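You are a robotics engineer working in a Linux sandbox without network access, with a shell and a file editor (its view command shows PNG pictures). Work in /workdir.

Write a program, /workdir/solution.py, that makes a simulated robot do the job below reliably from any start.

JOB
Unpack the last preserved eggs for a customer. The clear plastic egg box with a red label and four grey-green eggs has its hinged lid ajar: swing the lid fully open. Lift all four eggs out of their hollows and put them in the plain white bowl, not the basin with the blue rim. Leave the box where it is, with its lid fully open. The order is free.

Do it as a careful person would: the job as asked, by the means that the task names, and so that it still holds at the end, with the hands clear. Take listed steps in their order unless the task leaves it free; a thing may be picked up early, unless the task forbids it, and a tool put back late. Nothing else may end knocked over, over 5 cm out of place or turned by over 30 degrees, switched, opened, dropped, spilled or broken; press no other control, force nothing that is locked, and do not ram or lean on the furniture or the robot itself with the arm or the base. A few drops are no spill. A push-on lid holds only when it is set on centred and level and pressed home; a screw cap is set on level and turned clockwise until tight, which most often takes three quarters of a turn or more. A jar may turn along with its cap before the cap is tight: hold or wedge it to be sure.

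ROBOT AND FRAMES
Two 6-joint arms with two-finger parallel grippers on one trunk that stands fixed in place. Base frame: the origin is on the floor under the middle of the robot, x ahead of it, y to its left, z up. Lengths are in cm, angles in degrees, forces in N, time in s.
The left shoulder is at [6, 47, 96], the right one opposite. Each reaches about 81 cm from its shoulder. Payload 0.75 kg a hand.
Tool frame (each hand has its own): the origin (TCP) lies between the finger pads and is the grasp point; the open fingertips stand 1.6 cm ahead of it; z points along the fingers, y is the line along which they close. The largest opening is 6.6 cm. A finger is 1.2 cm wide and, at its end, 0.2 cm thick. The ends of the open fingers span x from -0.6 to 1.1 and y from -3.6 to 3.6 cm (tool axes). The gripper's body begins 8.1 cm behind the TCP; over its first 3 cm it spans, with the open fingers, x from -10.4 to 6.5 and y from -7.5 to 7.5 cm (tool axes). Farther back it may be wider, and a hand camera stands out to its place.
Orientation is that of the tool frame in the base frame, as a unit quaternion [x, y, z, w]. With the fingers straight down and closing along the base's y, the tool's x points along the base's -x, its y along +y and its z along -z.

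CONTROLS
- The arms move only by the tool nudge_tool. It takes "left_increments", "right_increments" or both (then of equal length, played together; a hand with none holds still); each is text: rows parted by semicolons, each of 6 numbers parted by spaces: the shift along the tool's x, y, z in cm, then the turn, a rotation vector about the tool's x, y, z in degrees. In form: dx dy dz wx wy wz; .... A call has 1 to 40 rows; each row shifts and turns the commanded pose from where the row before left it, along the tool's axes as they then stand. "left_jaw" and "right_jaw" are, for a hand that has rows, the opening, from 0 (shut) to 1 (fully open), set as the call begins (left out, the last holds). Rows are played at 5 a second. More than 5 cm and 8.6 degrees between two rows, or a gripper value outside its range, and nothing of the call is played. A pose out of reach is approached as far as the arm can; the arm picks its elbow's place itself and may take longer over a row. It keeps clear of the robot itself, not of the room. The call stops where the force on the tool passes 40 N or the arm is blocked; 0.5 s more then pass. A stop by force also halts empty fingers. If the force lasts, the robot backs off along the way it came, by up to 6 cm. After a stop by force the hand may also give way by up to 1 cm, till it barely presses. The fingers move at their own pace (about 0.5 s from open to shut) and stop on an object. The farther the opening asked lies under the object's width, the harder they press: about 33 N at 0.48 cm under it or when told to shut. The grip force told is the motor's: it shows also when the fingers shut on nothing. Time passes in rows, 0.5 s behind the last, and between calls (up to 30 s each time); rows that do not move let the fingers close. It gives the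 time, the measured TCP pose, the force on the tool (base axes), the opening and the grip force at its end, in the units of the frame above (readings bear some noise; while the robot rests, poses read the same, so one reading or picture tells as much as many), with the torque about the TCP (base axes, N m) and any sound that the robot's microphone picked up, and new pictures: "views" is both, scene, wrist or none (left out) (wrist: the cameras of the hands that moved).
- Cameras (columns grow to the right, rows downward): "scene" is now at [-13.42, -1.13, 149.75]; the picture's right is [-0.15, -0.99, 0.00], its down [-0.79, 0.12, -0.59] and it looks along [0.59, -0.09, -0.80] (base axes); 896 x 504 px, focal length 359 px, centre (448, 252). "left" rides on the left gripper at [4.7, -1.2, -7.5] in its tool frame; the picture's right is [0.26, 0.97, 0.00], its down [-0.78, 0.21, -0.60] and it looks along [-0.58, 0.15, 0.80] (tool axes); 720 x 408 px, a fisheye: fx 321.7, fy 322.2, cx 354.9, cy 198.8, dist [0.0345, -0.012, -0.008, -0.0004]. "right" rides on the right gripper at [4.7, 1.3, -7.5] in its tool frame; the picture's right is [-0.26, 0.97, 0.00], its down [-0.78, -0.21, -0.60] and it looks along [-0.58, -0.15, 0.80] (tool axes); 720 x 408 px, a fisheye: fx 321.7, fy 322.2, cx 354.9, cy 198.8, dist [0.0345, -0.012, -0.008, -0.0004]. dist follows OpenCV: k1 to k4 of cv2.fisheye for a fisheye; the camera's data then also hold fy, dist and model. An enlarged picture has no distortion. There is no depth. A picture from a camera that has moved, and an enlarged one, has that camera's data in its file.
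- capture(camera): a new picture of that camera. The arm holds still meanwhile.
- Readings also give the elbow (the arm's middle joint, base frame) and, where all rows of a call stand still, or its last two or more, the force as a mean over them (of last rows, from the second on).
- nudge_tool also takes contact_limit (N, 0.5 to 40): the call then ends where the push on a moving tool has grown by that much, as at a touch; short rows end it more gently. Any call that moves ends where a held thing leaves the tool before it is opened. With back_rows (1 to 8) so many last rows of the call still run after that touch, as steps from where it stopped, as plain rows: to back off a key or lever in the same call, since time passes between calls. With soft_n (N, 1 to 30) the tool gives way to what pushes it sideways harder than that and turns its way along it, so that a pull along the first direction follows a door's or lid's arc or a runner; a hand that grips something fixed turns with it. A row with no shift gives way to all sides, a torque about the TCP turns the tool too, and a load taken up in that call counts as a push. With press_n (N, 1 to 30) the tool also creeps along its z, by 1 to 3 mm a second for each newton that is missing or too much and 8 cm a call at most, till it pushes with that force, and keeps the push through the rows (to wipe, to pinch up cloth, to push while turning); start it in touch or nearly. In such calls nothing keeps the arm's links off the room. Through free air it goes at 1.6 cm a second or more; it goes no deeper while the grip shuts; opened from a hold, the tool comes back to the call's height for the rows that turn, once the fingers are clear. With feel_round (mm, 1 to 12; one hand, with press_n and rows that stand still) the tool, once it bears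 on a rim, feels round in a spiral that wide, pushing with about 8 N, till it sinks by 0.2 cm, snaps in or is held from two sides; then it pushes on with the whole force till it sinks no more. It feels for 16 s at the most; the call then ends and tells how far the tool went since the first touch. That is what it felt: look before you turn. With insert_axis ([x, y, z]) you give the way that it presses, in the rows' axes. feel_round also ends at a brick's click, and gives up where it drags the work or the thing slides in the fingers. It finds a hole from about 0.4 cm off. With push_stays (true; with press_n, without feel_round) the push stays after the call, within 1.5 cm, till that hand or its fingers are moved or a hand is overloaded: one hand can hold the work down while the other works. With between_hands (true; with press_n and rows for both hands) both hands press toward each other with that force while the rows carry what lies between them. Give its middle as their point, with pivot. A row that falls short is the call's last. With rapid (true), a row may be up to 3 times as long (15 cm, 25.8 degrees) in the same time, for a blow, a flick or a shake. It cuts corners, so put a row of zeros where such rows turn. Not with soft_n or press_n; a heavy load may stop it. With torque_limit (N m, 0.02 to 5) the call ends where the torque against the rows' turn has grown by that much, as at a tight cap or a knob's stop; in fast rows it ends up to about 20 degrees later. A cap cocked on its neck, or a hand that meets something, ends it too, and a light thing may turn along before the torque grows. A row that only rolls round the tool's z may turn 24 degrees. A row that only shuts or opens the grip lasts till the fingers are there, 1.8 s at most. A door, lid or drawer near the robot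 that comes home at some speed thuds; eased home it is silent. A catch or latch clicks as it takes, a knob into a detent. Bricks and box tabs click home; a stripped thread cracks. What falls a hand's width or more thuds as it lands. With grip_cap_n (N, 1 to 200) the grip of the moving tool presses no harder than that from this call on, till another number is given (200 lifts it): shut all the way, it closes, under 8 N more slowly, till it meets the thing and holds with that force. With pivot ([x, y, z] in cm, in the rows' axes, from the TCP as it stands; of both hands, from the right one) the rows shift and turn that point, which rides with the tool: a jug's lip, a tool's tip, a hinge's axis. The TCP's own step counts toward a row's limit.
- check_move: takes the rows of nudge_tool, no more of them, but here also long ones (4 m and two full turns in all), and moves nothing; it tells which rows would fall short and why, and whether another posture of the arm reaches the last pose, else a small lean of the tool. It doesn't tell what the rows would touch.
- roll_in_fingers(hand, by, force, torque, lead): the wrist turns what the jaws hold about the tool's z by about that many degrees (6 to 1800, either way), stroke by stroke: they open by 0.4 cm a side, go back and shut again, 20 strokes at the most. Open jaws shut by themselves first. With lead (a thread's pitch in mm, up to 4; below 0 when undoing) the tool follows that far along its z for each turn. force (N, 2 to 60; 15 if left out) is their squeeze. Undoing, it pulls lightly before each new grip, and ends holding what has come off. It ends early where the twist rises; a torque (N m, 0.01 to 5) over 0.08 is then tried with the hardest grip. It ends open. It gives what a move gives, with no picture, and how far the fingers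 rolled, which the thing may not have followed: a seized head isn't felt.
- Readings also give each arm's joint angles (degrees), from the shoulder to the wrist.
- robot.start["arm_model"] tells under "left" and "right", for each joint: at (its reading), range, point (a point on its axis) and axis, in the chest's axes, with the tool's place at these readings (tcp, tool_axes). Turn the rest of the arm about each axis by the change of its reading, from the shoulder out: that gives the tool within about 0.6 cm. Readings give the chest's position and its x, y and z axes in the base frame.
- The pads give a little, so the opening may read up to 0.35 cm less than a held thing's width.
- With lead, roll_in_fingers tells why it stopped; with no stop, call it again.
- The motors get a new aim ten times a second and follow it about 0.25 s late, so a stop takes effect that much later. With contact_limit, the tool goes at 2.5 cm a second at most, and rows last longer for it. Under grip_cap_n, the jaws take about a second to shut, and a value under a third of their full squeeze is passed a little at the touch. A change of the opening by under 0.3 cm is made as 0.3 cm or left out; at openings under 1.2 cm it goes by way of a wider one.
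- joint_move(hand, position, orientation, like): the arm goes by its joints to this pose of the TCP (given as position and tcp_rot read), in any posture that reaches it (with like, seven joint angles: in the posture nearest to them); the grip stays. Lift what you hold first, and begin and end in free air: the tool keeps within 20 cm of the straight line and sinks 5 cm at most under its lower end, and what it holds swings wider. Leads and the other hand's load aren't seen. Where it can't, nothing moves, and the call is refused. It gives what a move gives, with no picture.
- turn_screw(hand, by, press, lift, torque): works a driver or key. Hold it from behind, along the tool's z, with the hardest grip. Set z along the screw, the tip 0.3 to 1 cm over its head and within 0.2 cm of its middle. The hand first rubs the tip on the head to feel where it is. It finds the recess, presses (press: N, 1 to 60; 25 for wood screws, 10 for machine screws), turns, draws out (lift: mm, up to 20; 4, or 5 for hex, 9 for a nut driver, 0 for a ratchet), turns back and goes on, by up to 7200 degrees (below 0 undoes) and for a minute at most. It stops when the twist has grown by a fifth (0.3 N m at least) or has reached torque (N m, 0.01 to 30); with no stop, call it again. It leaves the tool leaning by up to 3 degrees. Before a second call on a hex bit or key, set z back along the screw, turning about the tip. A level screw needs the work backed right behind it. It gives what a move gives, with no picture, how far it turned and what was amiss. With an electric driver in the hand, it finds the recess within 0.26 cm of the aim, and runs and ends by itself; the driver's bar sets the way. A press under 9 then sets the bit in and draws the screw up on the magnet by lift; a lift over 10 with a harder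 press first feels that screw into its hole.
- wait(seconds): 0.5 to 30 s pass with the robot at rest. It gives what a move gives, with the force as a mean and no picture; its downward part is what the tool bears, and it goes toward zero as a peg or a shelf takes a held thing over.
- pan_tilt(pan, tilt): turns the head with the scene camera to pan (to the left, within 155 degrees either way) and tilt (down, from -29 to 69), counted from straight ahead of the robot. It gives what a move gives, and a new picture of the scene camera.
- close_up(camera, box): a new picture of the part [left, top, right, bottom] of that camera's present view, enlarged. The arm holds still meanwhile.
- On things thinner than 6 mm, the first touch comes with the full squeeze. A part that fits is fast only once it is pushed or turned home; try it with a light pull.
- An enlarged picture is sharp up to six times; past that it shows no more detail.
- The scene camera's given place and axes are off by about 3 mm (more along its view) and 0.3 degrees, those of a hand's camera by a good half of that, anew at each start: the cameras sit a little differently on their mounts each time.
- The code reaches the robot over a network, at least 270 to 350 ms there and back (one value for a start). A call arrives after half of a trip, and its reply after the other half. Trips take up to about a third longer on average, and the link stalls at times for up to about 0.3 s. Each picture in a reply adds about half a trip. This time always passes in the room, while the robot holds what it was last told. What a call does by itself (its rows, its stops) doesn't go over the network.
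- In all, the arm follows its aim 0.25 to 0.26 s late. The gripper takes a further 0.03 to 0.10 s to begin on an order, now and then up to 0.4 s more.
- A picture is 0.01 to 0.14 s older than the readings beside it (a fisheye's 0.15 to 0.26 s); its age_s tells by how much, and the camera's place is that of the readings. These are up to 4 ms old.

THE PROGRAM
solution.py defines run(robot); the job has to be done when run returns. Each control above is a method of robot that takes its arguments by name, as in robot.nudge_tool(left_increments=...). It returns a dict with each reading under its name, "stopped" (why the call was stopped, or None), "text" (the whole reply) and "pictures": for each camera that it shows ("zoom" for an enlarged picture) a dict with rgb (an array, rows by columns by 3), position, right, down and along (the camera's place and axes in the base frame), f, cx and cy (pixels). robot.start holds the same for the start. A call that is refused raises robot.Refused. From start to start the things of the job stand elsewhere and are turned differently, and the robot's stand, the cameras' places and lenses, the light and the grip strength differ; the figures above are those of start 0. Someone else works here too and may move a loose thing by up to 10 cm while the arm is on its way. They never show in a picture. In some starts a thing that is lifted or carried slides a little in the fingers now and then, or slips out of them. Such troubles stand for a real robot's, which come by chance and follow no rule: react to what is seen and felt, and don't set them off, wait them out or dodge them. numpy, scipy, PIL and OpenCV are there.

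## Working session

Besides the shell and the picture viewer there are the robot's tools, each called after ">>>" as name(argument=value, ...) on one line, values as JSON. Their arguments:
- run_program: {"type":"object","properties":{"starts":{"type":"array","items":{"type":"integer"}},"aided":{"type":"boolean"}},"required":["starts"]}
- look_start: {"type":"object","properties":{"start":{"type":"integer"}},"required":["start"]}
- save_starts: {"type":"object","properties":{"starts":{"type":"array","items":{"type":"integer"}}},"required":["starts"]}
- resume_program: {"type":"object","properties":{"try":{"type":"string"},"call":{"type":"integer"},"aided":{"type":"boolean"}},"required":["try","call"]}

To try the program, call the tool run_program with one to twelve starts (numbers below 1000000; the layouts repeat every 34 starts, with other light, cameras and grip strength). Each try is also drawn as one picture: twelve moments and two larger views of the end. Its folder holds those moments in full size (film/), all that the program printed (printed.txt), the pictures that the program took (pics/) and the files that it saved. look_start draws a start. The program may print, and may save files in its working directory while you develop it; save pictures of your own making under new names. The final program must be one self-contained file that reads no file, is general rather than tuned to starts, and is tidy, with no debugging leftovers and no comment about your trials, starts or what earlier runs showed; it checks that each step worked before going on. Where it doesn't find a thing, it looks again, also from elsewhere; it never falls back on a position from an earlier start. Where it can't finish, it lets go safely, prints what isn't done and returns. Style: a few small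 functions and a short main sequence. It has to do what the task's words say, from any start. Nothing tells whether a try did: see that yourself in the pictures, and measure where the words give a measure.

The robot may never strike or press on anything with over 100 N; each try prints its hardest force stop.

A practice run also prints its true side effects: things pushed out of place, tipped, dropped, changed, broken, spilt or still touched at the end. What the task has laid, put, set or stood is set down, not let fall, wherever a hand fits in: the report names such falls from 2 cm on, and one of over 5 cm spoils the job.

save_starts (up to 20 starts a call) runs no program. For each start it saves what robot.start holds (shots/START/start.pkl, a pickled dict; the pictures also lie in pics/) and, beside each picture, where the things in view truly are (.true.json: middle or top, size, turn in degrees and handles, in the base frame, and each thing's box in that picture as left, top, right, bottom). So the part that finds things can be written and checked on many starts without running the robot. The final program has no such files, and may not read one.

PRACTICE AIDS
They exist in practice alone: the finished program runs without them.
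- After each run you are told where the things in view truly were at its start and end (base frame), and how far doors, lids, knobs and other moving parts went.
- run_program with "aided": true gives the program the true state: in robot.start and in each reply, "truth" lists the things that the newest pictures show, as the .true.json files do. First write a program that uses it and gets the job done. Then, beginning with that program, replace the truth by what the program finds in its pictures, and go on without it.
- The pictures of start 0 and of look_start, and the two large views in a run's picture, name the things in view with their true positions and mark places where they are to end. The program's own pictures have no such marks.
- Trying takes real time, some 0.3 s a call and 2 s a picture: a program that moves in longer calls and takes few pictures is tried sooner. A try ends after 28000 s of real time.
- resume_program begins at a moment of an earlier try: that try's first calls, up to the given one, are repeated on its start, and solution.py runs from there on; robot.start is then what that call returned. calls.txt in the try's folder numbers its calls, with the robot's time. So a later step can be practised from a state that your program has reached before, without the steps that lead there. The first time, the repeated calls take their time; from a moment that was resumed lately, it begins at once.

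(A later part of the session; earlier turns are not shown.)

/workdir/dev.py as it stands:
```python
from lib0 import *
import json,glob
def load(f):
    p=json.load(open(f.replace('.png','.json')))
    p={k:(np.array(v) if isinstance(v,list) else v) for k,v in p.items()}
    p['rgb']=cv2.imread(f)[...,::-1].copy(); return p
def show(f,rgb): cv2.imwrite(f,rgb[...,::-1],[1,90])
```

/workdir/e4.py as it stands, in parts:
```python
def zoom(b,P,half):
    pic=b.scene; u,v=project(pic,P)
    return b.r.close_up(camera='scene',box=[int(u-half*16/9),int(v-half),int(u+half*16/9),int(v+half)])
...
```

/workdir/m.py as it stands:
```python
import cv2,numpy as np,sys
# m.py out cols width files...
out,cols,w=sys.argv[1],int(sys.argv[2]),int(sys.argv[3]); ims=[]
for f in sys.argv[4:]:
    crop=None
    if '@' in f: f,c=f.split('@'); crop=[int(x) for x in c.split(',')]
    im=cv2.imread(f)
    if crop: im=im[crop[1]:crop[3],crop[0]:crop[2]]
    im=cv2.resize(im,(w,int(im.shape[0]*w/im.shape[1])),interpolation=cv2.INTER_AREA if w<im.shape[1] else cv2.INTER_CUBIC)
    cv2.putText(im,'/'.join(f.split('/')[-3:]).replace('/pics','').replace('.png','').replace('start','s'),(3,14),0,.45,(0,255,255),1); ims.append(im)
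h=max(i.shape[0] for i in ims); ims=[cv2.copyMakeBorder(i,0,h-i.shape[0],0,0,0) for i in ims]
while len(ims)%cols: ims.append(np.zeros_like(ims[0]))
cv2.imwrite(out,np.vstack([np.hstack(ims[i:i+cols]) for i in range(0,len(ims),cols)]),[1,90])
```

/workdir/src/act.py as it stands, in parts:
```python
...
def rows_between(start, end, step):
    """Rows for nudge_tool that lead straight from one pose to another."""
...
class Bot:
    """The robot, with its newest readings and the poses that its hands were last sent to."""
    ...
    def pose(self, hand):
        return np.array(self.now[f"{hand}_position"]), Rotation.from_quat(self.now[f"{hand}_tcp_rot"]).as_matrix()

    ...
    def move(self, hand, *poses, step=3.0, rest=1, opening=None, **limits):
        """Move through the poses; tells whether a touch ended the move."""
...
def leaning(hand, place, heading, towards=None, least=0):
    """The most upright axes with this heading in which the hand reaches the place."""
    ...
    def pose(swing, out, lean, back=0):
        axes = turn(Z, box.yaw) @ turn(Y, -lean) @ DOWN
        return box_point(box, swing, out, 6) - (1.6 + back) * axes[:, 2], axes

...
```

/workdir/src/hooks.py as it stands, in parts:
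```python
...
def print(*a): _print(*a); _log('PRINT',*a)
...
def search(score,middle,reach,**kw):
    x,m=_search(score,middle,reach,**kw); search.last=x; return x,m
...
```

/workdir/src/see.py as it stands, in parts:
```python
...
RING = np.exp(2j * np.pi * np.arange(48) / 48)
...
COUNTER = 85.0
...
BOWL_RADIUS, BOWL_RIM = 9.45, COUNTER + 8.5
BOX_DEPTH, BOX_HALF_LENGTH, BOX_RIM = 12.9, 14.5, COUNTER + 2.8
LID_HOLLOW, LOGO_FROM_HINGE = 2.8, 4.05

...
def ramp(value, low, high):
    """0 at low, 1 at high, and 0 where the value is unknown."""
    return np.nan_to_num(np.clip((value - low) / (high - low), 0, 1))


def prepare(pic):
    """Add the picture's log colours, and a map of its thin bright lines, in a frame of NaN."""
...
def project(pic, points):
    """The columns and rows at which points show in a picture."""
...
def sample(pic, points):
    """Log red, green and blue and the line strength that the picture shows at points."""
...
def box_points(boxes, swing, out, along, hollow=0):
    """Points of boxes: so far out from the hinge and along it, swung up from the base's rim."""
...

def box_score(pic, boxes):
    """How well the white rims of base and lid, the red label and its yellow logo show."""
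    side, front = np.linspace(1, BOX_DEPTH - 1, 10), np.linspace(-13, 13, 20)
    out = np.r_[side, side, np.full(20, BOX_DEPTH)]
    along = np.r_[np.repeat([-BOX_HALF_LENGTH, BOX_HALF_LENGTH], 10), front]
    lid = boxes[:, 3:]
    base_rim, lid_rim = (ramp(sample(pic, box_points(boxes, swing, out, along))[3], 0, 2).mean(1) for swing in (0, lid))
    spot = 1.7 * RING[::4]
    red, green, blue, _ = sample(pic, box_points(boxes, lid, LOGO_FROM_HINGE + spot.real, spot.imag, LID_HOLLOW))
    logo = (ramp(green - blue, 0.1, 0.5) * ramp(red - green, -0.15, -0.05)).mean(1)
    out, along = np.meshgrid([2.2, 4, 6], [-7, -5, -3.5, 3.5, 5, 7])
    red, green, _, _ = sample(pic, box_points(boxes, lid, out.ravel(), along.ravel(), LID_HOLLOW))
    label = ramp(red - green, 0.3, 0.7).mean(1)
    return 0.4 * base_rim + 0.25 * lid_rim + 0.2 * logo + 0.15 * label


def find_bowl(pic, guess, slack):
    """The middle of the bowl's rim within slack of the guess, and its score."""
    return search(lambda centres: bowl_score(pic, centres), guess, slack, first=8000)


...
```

View /workdir/v/a.jpg

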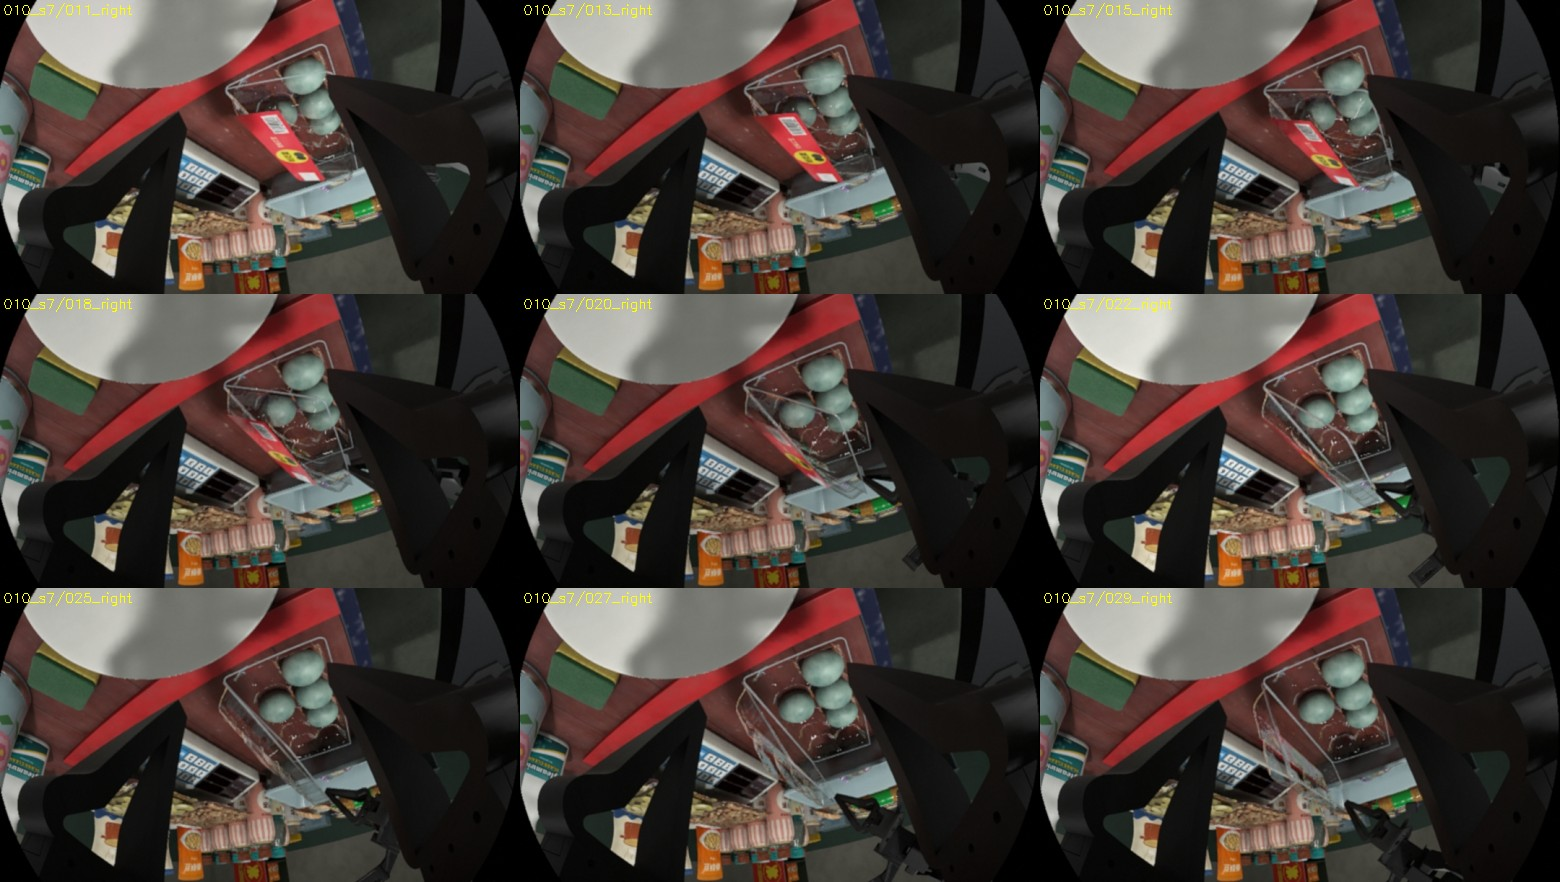

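```bash
cd /workdir && python - <<'E'
import json
for t in json.load(open('shots/7/pics/000_scene.true.json'))['things']:
    if 'egg box' in t['name']: print(t)
E
ls runs/010_start7/pics/*right.png | head -4; python m.py v/a.jpg 3 520 $(ls runs/010_start7/pics/*right.png | sed -n '2,4p' | sed 's/$/@280,30,540,290/') $(ls runs/010_start7/pics/*right.png | sed -n '8p;11p;14p' | sed 's/$/@280,60,540,380/')
```

```text
{'name': 'large egg box lid', 'centre': [49.8, 21.9, 92.2], 'handles': [[43.0, 21.9, 93.2]], 'moves': 'turns', 'axis': [0.0, 1.0, 0.0], 'pivot': [54.9, 21.9, 87.8], 'now': 23.6, 'shut_open': [0.0, 170.0], 'box': [333, 255, 453, 287]}
{'name': 'large egg box', 'centre': [48.5, 21.9, 86.4], 'size': [28.2, 12.2, 2.8], 'yaw': -90.0, 'tilt': 0, 'foot_top_z': [85.0, 87.7], 'box': [337, 262, 453, 305]}
runs/010_start7/pics/000_right.png
runs/010_start7/pics/011_right.png
runs/010_start7/pics/013_right.png
runs/010_start7/pics/015_right.png
```

View /workdir/v/a.jpg

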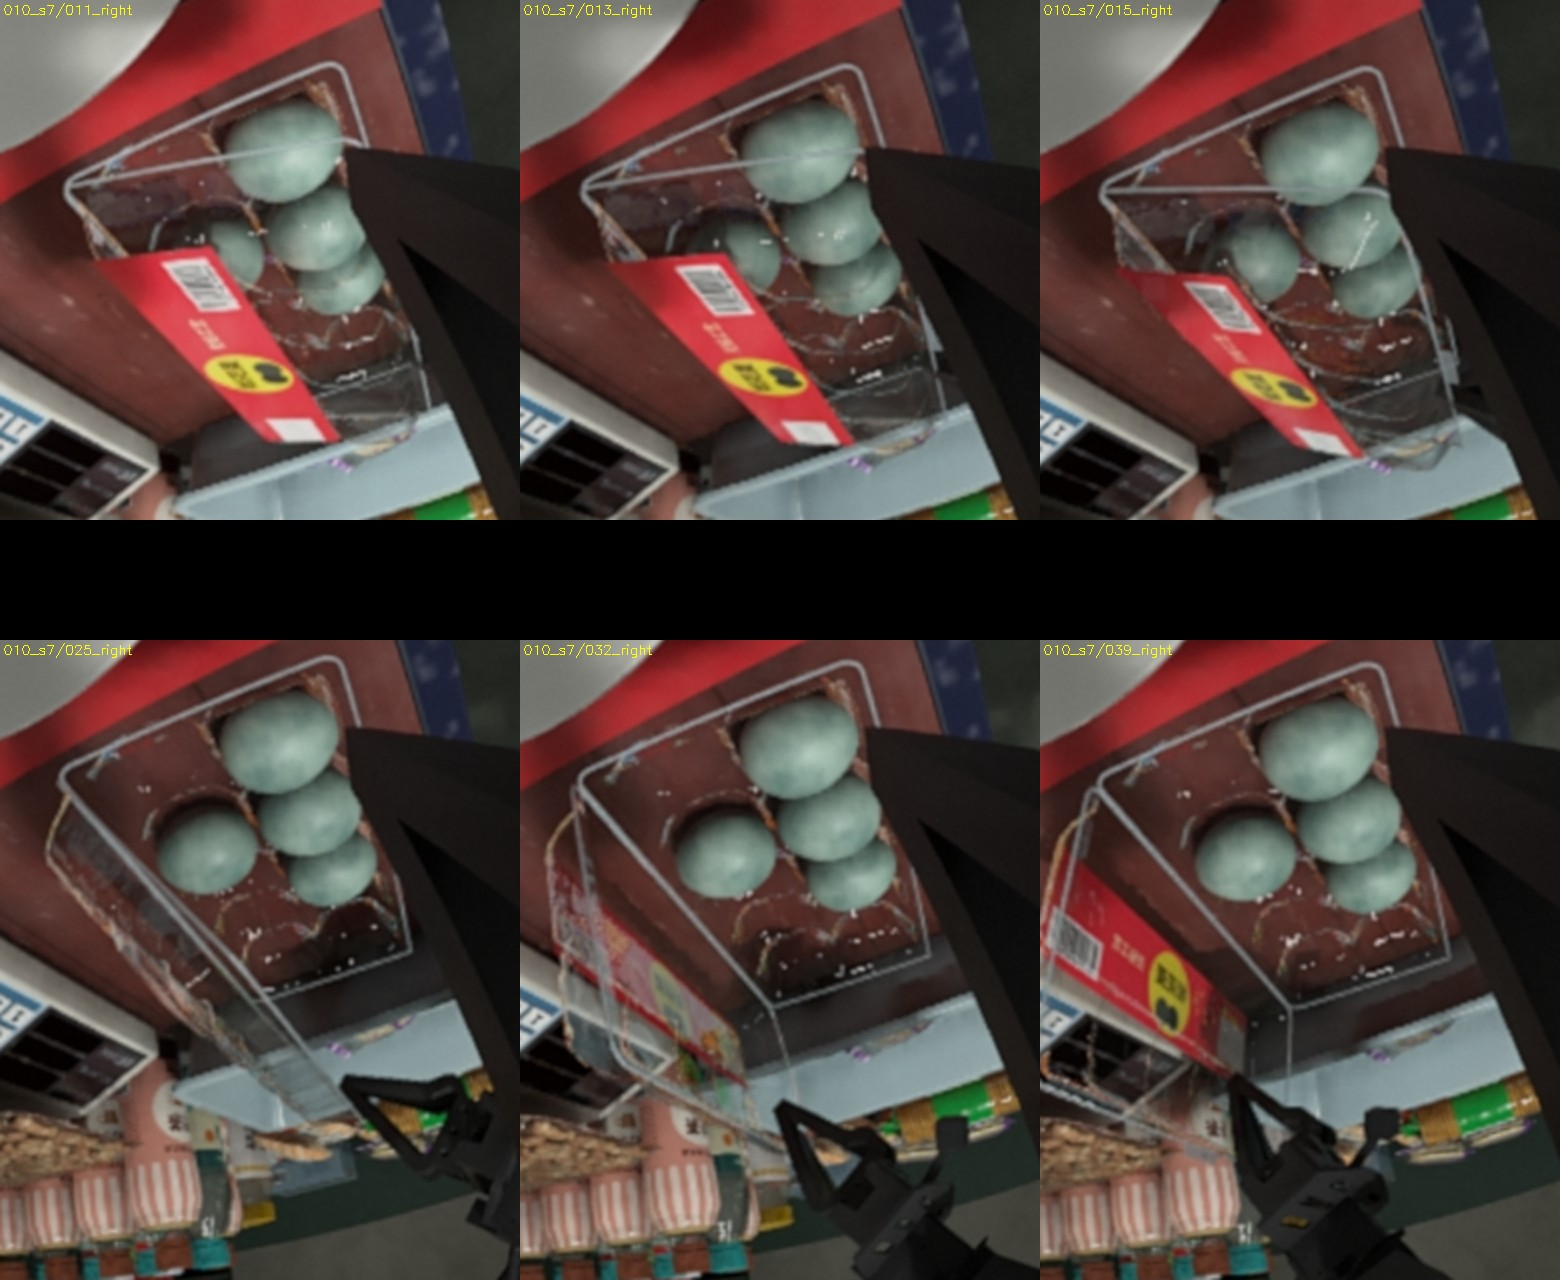

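```bash
cd /workdir && ls runs/009_start2/pics/*zoom.png runs/005_start31/pics/*left.png runs/004_start0/pics/*left.png | tr '\n' ' '; python m.py v/a.jpg 1 1300 $(ls runs/009_start2/pics/*zoom.png | sed -n '1,2p' | sed 's/$/@180,80,720,420/')
```

```text
runs/004_start0/pics/000_left.png runs/004_start0/pics/010_left.png runs/004_start0/pics/013_left.png runs/004_start0/pics/014_left.png runs/004_start0/pics/027_left.png runs/005_start31/pics/000_left.png runs/005_start31/pics/016_left.png runs/005_start31/pics/017_left.png runs/005_start31/pics/019_left.png runs/005_start31/pics/021_left.png runs/005_start31/pics/022_left.png runs/005_start31/pics/024_left.png runs/005_start31/pics/026_left.png runs/005_start31/pics/027_left.png runs/005_start31/pics/029_left.png runs/005_start31/pics/031_left.png runs/005_start31/pics/032_left.png runs/005_start31/pics/034_left.png runs/009_start2/pics/004_zoom.png runs/009_start2/pics/014_zoom.png runs/009_start2/pics/071_zoom.png runs/009_start2/pics/123_zoom.png runs/009_start2/pics/172_zoom.png runs/009_start2/pics/219_zoom.png 
```

View /workdir/v/a.jpg

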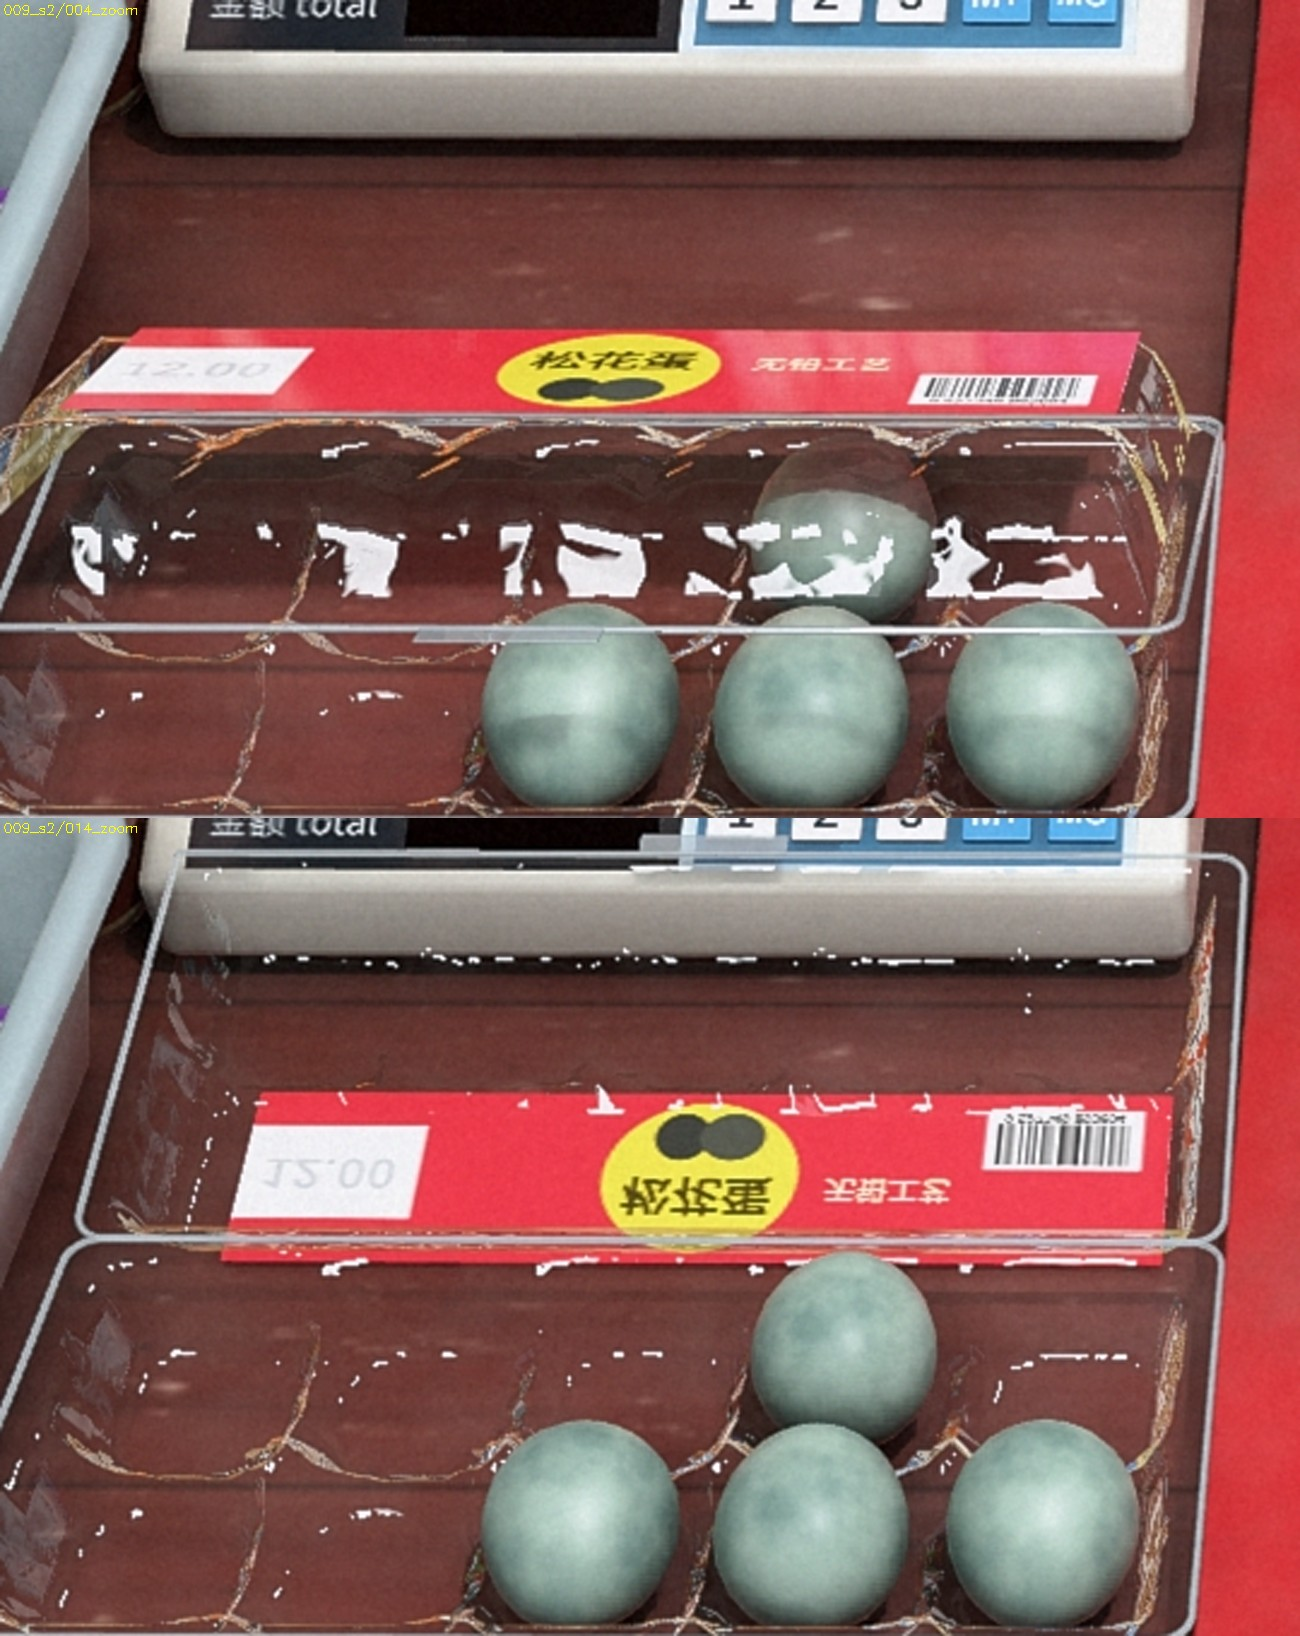

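```bash
cd /workdir && cat > src/exp.py <<'E'

def _run(robot):
    bot=Bot(robot); bowl=np.array([54.03,-16.7,93.5]); print(bot.now['right_joint angles'],bot.pose('right')[0])
    for heading in (105,90,75,45,0,-45,-75,-90,-105):
        above=bowl+[1,-3.6,9]; axes=leaning('right',above,heading)
        rows=rows_between(bot.aim['right'],(above,axes),2)
        r=robot.check_move(right_increments="; ".join(" ".join(f"{v:.4f}" for v in row) for row in rows))
        print(heading,len(rows),np.degrees(np.arccos(-axes[2,2])).round(),r['text'][:330],[k for k in r if 'left' not in k and 'right' not in k] if heading==0 else '')
    axes=leaning('right',above,105); bot.move('right',(above,axes),step=2); print(bot.now['text'][:300],bot.now['right_joint angles'],bot.pose('right')[0])
E
cat src/see.py src/act.py src/hooks.py src/exp.py > solution.py
```

```text
(no output)
```

>>> resume_program(try="009_start5", call=155, aided=true)

```text
start 5: the program ran to its end; ended at 290 s after 10 calls; force stops 0; side effects: large egg box egg is still touched; large egg box egg does not stay where it was left; picture: runs/011_start5/film.png
truly, at the start (base frame, cm): large egg box lid middle [49.8, 11.9, 92.2], turned to 23.6 degrees (shut 0.0, open 170.0); large preserved egg middle [45.6, 11.9, 87.5], turned -91.0 degrees; noodle bowl middle [54.7, -17.0, 89.2], turned 21.0 degrees; large preserved egg middle [45.7, 6.5, 87.5], turned 90.0 degrees; large preserved egg middle [45.7, 1.1, 87.5], turned -90.0 degrees; large preserved egg middle [51.4, 6.5, 87.5], turned 90.0 degrees; sweet rice cracker pack middle [48.6, 33.1, 89.2], turned -88.0 degrees; large egg box middle [48.5, 11.9, 86.4], turned -90.0 degrees; sweet rice cracker pack middle [48.4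, 33.3, 86.7], turned -92.0 degrees; white tray middle [51.6, 38.5, 88.7], turned -89.0 degrees; sweet rice cracker pack middle [57.4, 33.6, 88.4], turned -86.0 degrees; sweet rice cracker pack middle [58.4, 33.6, 86.2], turned -89.0 degrees; bottle cap middle [71.5, 32.4, 105.3], turned -78.0 degrees
truly, at the end (base frame, cm): large egg box lid middle [62.7, 12.4, 87.8], turned to 162.2 degrees (shut 0.0, open 170.0); large preserved egg middle [57.0, -16.2, 89.0], turned -145.0 degrees; noodle bowl middle [54.7, -17.0, 89.2], turned 21.0 degrees; large preserved egg middle [51.6, -7.2, 99.5], turned 42.0 degrees; large preserved egg middle [46.5, 1.5, 87.5], turned -90.0 degrees; large preserved egg middle [52.6, -17.4, 88.3], turned 11.0 degrees; reset key middle [69.6, 2.0, 89.6], slid to -0.0 (shut 0.0, open 0.2); add key middle [69.6, 4.4, 89.6], slid to -0.0 (shut 0.0, open 0.2); tare key middle [71.6, 2.0, 90.4], slid to -0.0 (shut 0.0, open 0.2); large egg box middle [49.5, 12.4, 86.4], turned -90.0 degrees; clear key middle [71.6, 4.4, 90.4], slid to -0.0 (shut 0.0, open 0.2); three key middle [69.6, 6.7, 89.6], slid to -0.0 (shut 0.0, open 0.2); power key middle [73.5, 2.0, 91.2], slid to -0.0 (shut 0.0, open 0.2); sponge middle [72.0, -17.0, 86.6]; six key middle [71.6, 6.7, 90.4], slid to -0.0 (shut 0.0, open 0.2); zero key middle [73.5, 4.4, 91.2], slid to -0.0 (shut 0.0, open 0.2)
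truly, parts that move: large egg box lid turns from 0 (shut) to 170 (open) degrees: 23.6 at the start, 23.6 to 166.1 on the way, 162.2 at the end; one key slides from 0 (shut) to 2 (open) mm: -0 at the start, -0 to -0 on the way, -0 at the end; two key slides from 0 (shut) to 2 (open) mm: -0 at the start, -0 to -0 on the way, -0 at the end; three key slides from 0 (shut) to 2 (open) mm: -0 at the start, -0 to -0 on the way, -0 at the end; four key slides from 0 (shut) to 2 (open) mm: -0 at the start, -0 to -0 on the way, -0 at the end; five key slides from 0 (shut) to 2 (open) mm: -0 at the start, -0 to -0 on the way, -0 at the end; seven key slides from 0 (shut) to 2 (open) mm: -0 at the start, -0 to -0 on the way, -0 at the end; eight key slides from 0 (shut) to 2 (open) mm: -0 at the start, -0 to -0 on the way, -0 at the end
[35.8, 44.7, 0.0, 50.5, 50.7, 58.5, 18.5] [50.68  1.55 98.69]
105 20 12.0 right hand would fall short: row 8, 10 (row 8: the arm is stretched; short by 0.6 cm and 3.0 degrees; another posture of the arm reaches the last pose) 
90 18 12.0 every row is in reach 
75 16 12.0 every row is in reach 
45 12 12.0 every row is in reach 
0 12 12.0 every row is in reach ['stopped', 'text', 'every row is in reach', 'truth', 'pictures']
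-45 12 12.0 every row is in reach 
-75 14 12.0 every row is in reach 
-90 16 12.0 every row is in reach 
-105 19 12.0 every row is in reach 
time_s: 289.7
left_position: [26.13, 45.09, 113.85]
left_tcp_rot: [0.003, 1.0, -0.009, 0.001]
left_contact_force: [4.2, -0.6, -1.2]
left_wrist_torque: [-0.11, -0.34, -0.05]
left_width: 6.61
left_grasp_force: 0.1
left_joint angles: [4.3, -27.6, 0.0, 101.2, 1.2, 106.3, 4.3]
left_elbow: [-2.59, 47.6, 1 [30.8, 57.5, 0.0, 14.8, 33.5, 95.6, -5.1] [52.17 -6.73 99.88]
```

```bash
cd /workdir && cat > boxset.py <<'E'
import sys; sys.path.insert(0,'src')
from dev import *
import re
def boxset(runs):
    out=[]
    for d in runs:
        L=open(d+'/log.txt').read().split('\n'); T=[]
        for i,l in enumerate(L):
            if 'TRUTH' in l:
                nb=[k for k in L[i+1:i+5] if 'box #' in k]
                ns=[int(re.search(r'#(\d+)',k).group(1)) for k in nb]
                if len(set(ns))<2: continue
                m=re.search(r'lid \[\(([-\d.]+), \[([-\d.]+), ([-\d.]+)\]',l); b=re.search(r'box \[\(\[.*?\], ([-\d.]+), (\d+)',l)
                T.append(m and (float(m.group(2)),float(m.group(3)),float(b.group(1))+90 if b else np.nan,float(m.group(1)),float(b.group(2)) if b else np.nan))
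        zs=sorted(glob.glob(d+'/pics/*zoom.png'))
        if len(zs)!=len(T): print('mismatch',d,len(zs),len(T)); continue
        for z,t in zip(zs,T):
            n=int(z[-12:-9]); sc=[f for f in sorted(glob.glob(d+'/pics/*scene.png')) if int(f[-13:-10])<n][-1]
            if t: out.append((sc,z,np.array(t)))
    return out
if __name__=='__main__':
    import see
    from see import *
    S=boxset(sorted(glob.glob('runs/009_start?'))); print(len(S))
    ims=[]
    for sc,z,t in [s for s in S if 'start2' in s[1]][:2]+[s for s in S if 'start7' in s[1]][:2]:
        p=load(z); b=np.array([[t[0],t[1],np.nan_to_num(t[2]),t[3]]]); print(z,t)
        row=[]
        for sw,hol in ((0,0),(t[3],0),(t[3],2.8)):
            o,a=np.meshgrid(np.arange(-1,15,.04),np.arange(16,-16,-.04),indexing='ij')
            P=box_points(b,sw,o.ravel(),a.ravel(),hol)[0]; u,v=project(p,P)
            im=cv2.remap(p['rgb'],(u-.5).reshape(o.shape).astype('f'),(v-.5).reshape(o.shape).astype('f'),cv2.INTER_LINEAR)
            for k in range(0,15): im[int((k+1)/.04),::6]=(0,255,0) if k%5 else (0,255,255)
            for k in (-14,-12,0,12,14): im[::6,int((16-k)/.04)]=(0,255,255)
            row.append(cv2.resize(im,None,fx=.72,fy=.72,interpolation=cv2.INTER_AREA))
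        ims.append(np.hstack(row))
    show('v/a.jpg',np.vstack(ims))
E
python boxset.py
```

```text
mismatch runs/009_start5 6 18
61
runs/009_start2/pics/004_zoom.png [49.9 21.9  0.  23.6  0. ]
runs/009_start2/pics/014_zoom.png [ 49.9  21.9   0.  170.    0. ]
runs/009_start7/pics/005_zoom.png [54.9 21.9  0.  23.6  0. ]
runs/009_start7/pics/015_zoom.png [ 57.5  21.5  -6.  145.    2. ]
```

View /workdir/v/a.jpg

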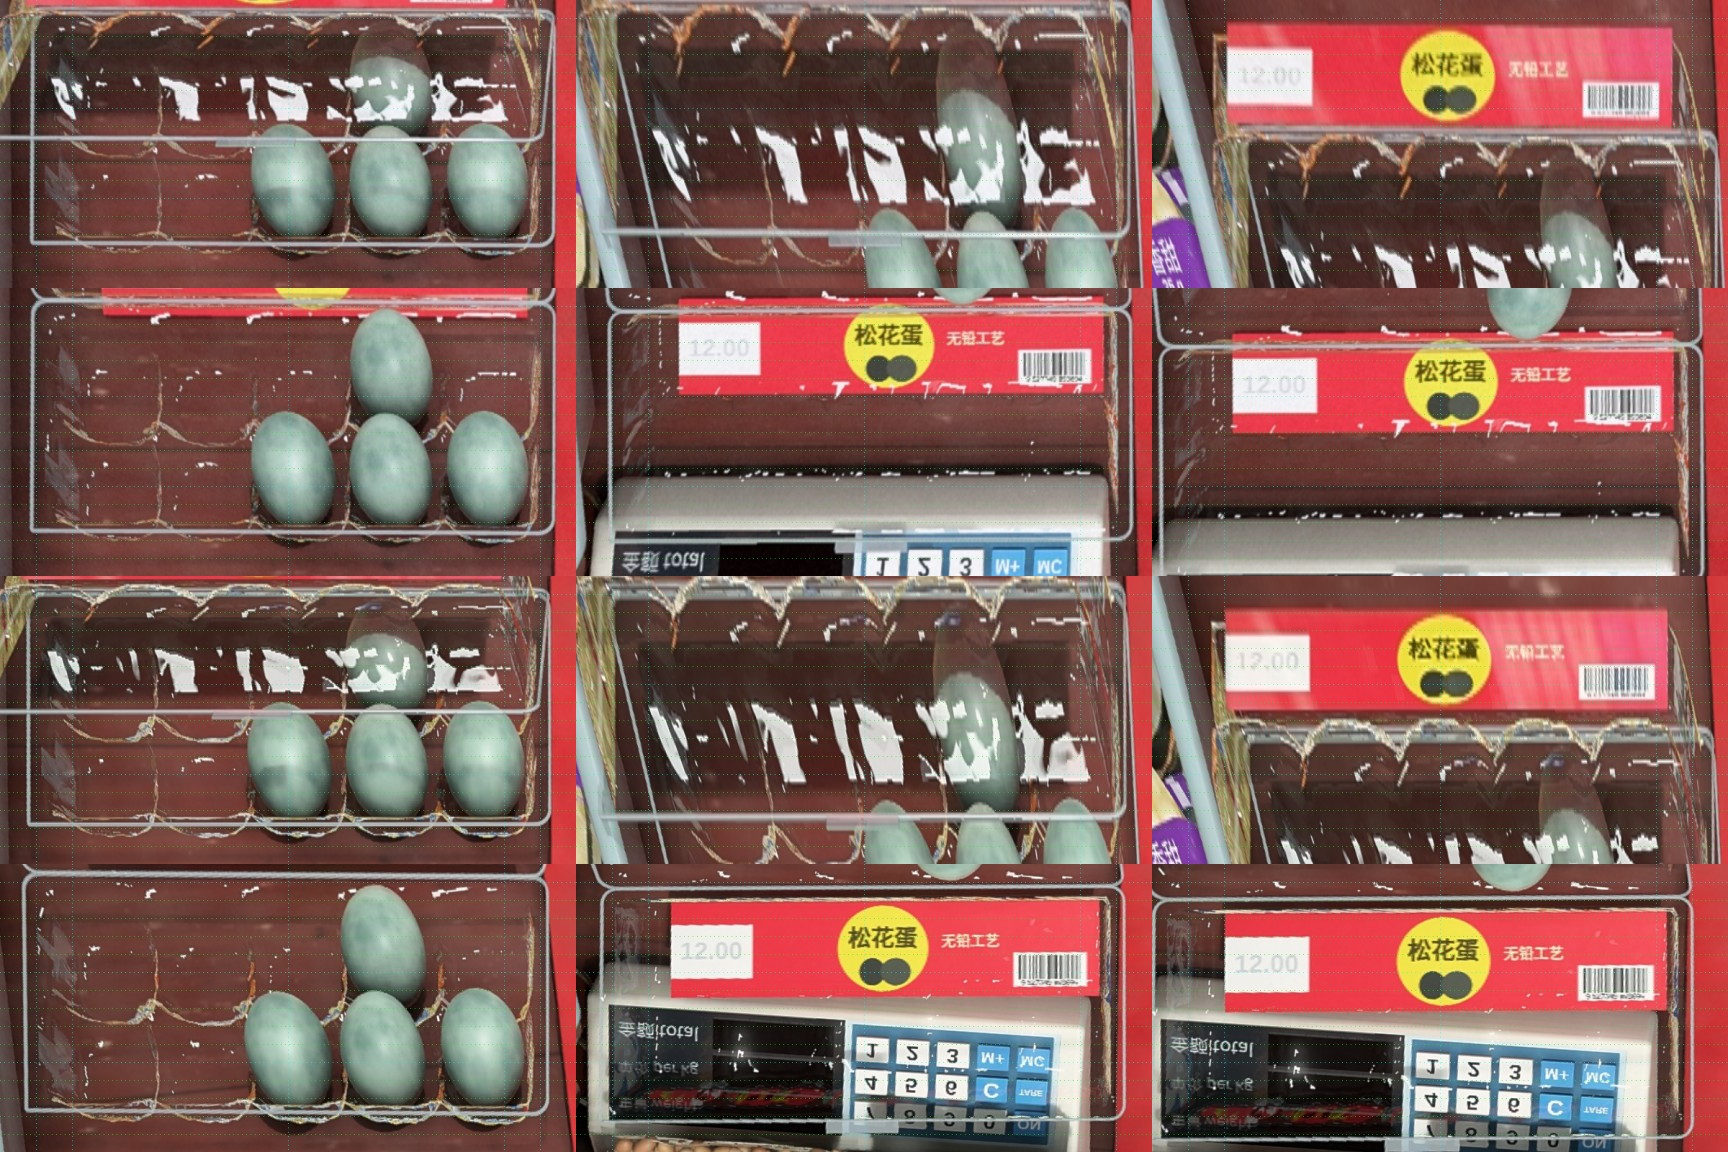

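```bash
cd /workdir && python - <<'E'
s=open('src/see.py').read()
old=s[s.index('def box_score'):s.index('def find_bowl')]
new='''def frame(near, far, half_length):
    """Points round a rectangle that lies along the hinge: how far out and how far along."""
    ends, sides = np.linspace(near + 0.8, far - 0.8, 8), np.linspace(-0.9, 0.9, 12) * half_length
    return (np.r_[ends, ends, np.repeat([near, far], 12)],
            np.r_[np.repeat([-half_length, half_length], 8), sides, sides])


def box_score(pic, boxes):
    """How well the white rims of base and lid, the red label and its yellow logo show."""
    def on_lid(out, along):
        return sample(pic, box_points(boxes, lid, out, along, LID_HOLLOW))

    def label_red(margin):
        red, green, _, _ = on_lid(*frame(LABEL_NEAR - margin, LABEL_FAR + margin, LABEL_HALF_LENGTH + margin))
        return 2 * red - green

    lid, rim = boxes[:, 3:], frame(0.1, BOX_DEPTH, BOX_HALF_LENGTH)
    base_rim, lid_rim = (ramp(sample(pic, box_points(boxes, swing, *rim))[3], 0, 2).mean(1) for swing in (0, lid))
    label = sum(ramp(label_red(-margin) - label_red(margin), 0.2, 1.2).mean(1) for margin in (0.15, 0.8)) / 2
    spot = 1.7 * RING[::4]
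    red, green, blue, _ = on_lid((LABEL_NEAR + LABEL_FAR) / 2 + spot.real, spot.imag)
    logo = (ramp(green - blue, 0.1, 0.5) * ramp(red - green, -0.15, -0.05)).mean(1)
    return 0.35 * base_rim + 0.2 * lid_rim + 0.3 * label + 0.15 * logo


'''
s=s.replace(old,new).replace('LID_HOLLOW, LOGO_FROM_HINGE = 2.8, 4.05','LID_HOLLOW, LABEL_NEAR, LABEL_FAR, LABEL_HALF_LENGTH = 3.0, 1.05, 6.55, 12.3').replace('12.9, 14.5, COUNTER','12.7, 14.45, COUNTER')
open('src/see.py','w').write(s)
E
cat > t6.py <<'E'
from boxset import *
import see,time
from see import *
np.set_printoptions(precision=2,suppress=True,linewidth=220)
S=boxset(sorted(glob.glob('runs/009_start?')))
S=[s for s in S if s[2][3]<30 or s[2][3]==170 or 150<s[2][3]]
seen=set(); U=[]
for sc,z,t in S:
    k=(z[:15],round(t[3]/4))
    if k not in seen: seen.add(k); U.append((prepare(load(z)),t))
print(len(U))
def fit(p,t):
    return search(lambda b:box_score(p,b),[t[0],t[1],np.nan_to_num(t[2]),t[3]],[1,1,6 if np.isnan(t[2]) else 1.5,0],first=1000,keep=30,rounds=25)
B=[fit(p,t)[0] for p,t in U]
def total():
    return np.mean([search(lambda b:box_score(p,b),b0,[.15,.15,.1,0],first=1000,keep=10,rounds=0)[1] for (p,t),b0 in zip(U,B)])
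for it in range(2):
  for name in ('LID_HOLLOW','LABEL_NEAR','LABEL_FAR','LABEL_HALF_LENGTH','BOX_DEPTH','BOX_HALF_LENGTH'):
    v0=getattr(see,name); r=[]
    for d in (-.2,-.1,-.05,0,.05,.1,.2):
        setattr(see,name,v0+d); r.append((total(),v0+d))
    setattr(see,name,max(r)[1]); print(name,np.array(r)[:,0].round(3).tolist(),round(max(r)[1],2))
  B=[fit(p,t)[0] for p,t in U]
E
time python t6.py
```

```text
mismatch runs/009_start5 6 18
19
LID_HOLLOW [0.62, 0.607, 0.602, 0.599, 0.597, 0.593, 0.579] 2.8
LABEL_NEAR [0.612, 0.616, 0.618, 0.62, 0.622, 0.622, 0.616] 1.1
LABEL_FAR [0.606, 0.612, 0.616, 0.622, 0.627, 0.633, 0.638] 6.75
LABEL_HALF_LENGTH [0.638, 0.636, 0.636, 0.638, 0.641, 0.645, 0.655] 12.5
BOX_DEPTH [0.625, 0.638, 0.648, 0.655, 0.66, 0.665, 0.666] 12.9
BOX_HALF_LENGTH [0.615, 0.642, 0.657, 0.666, 0.67, 0.67, 0.644] 14.55
LID_HOLLOW [0.679, 0.683, 0.684, 0.681, 0.678, 0.669, 0.654] 2.75
LABEL_NEAR [0.668, 0.678, 0.681, 0.684, 0.684, 0.682, 0.675] 1.15
LABEL_FAR [0.667, 0.679, 0.682, 0.684, 0.683, 0.681, 0.675] 6.75
LABEL_HALF_LENGTH [0.668, 0.673, 0.678, 0.684, 0.69, 0.693, 0.693] 12.7
BOX_DEPTH [0.678, 0.69, 0.693, 0.693, 0.689, 0.685, 0.668] 12.85
BOX_HALF_LENGTH [0.651, 0.684, 0.692, 0.693, 0.687, 0.669, 0.627] 14.55
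real	0m20.149s
user	0m19.924s
sys	0m0.204s
```

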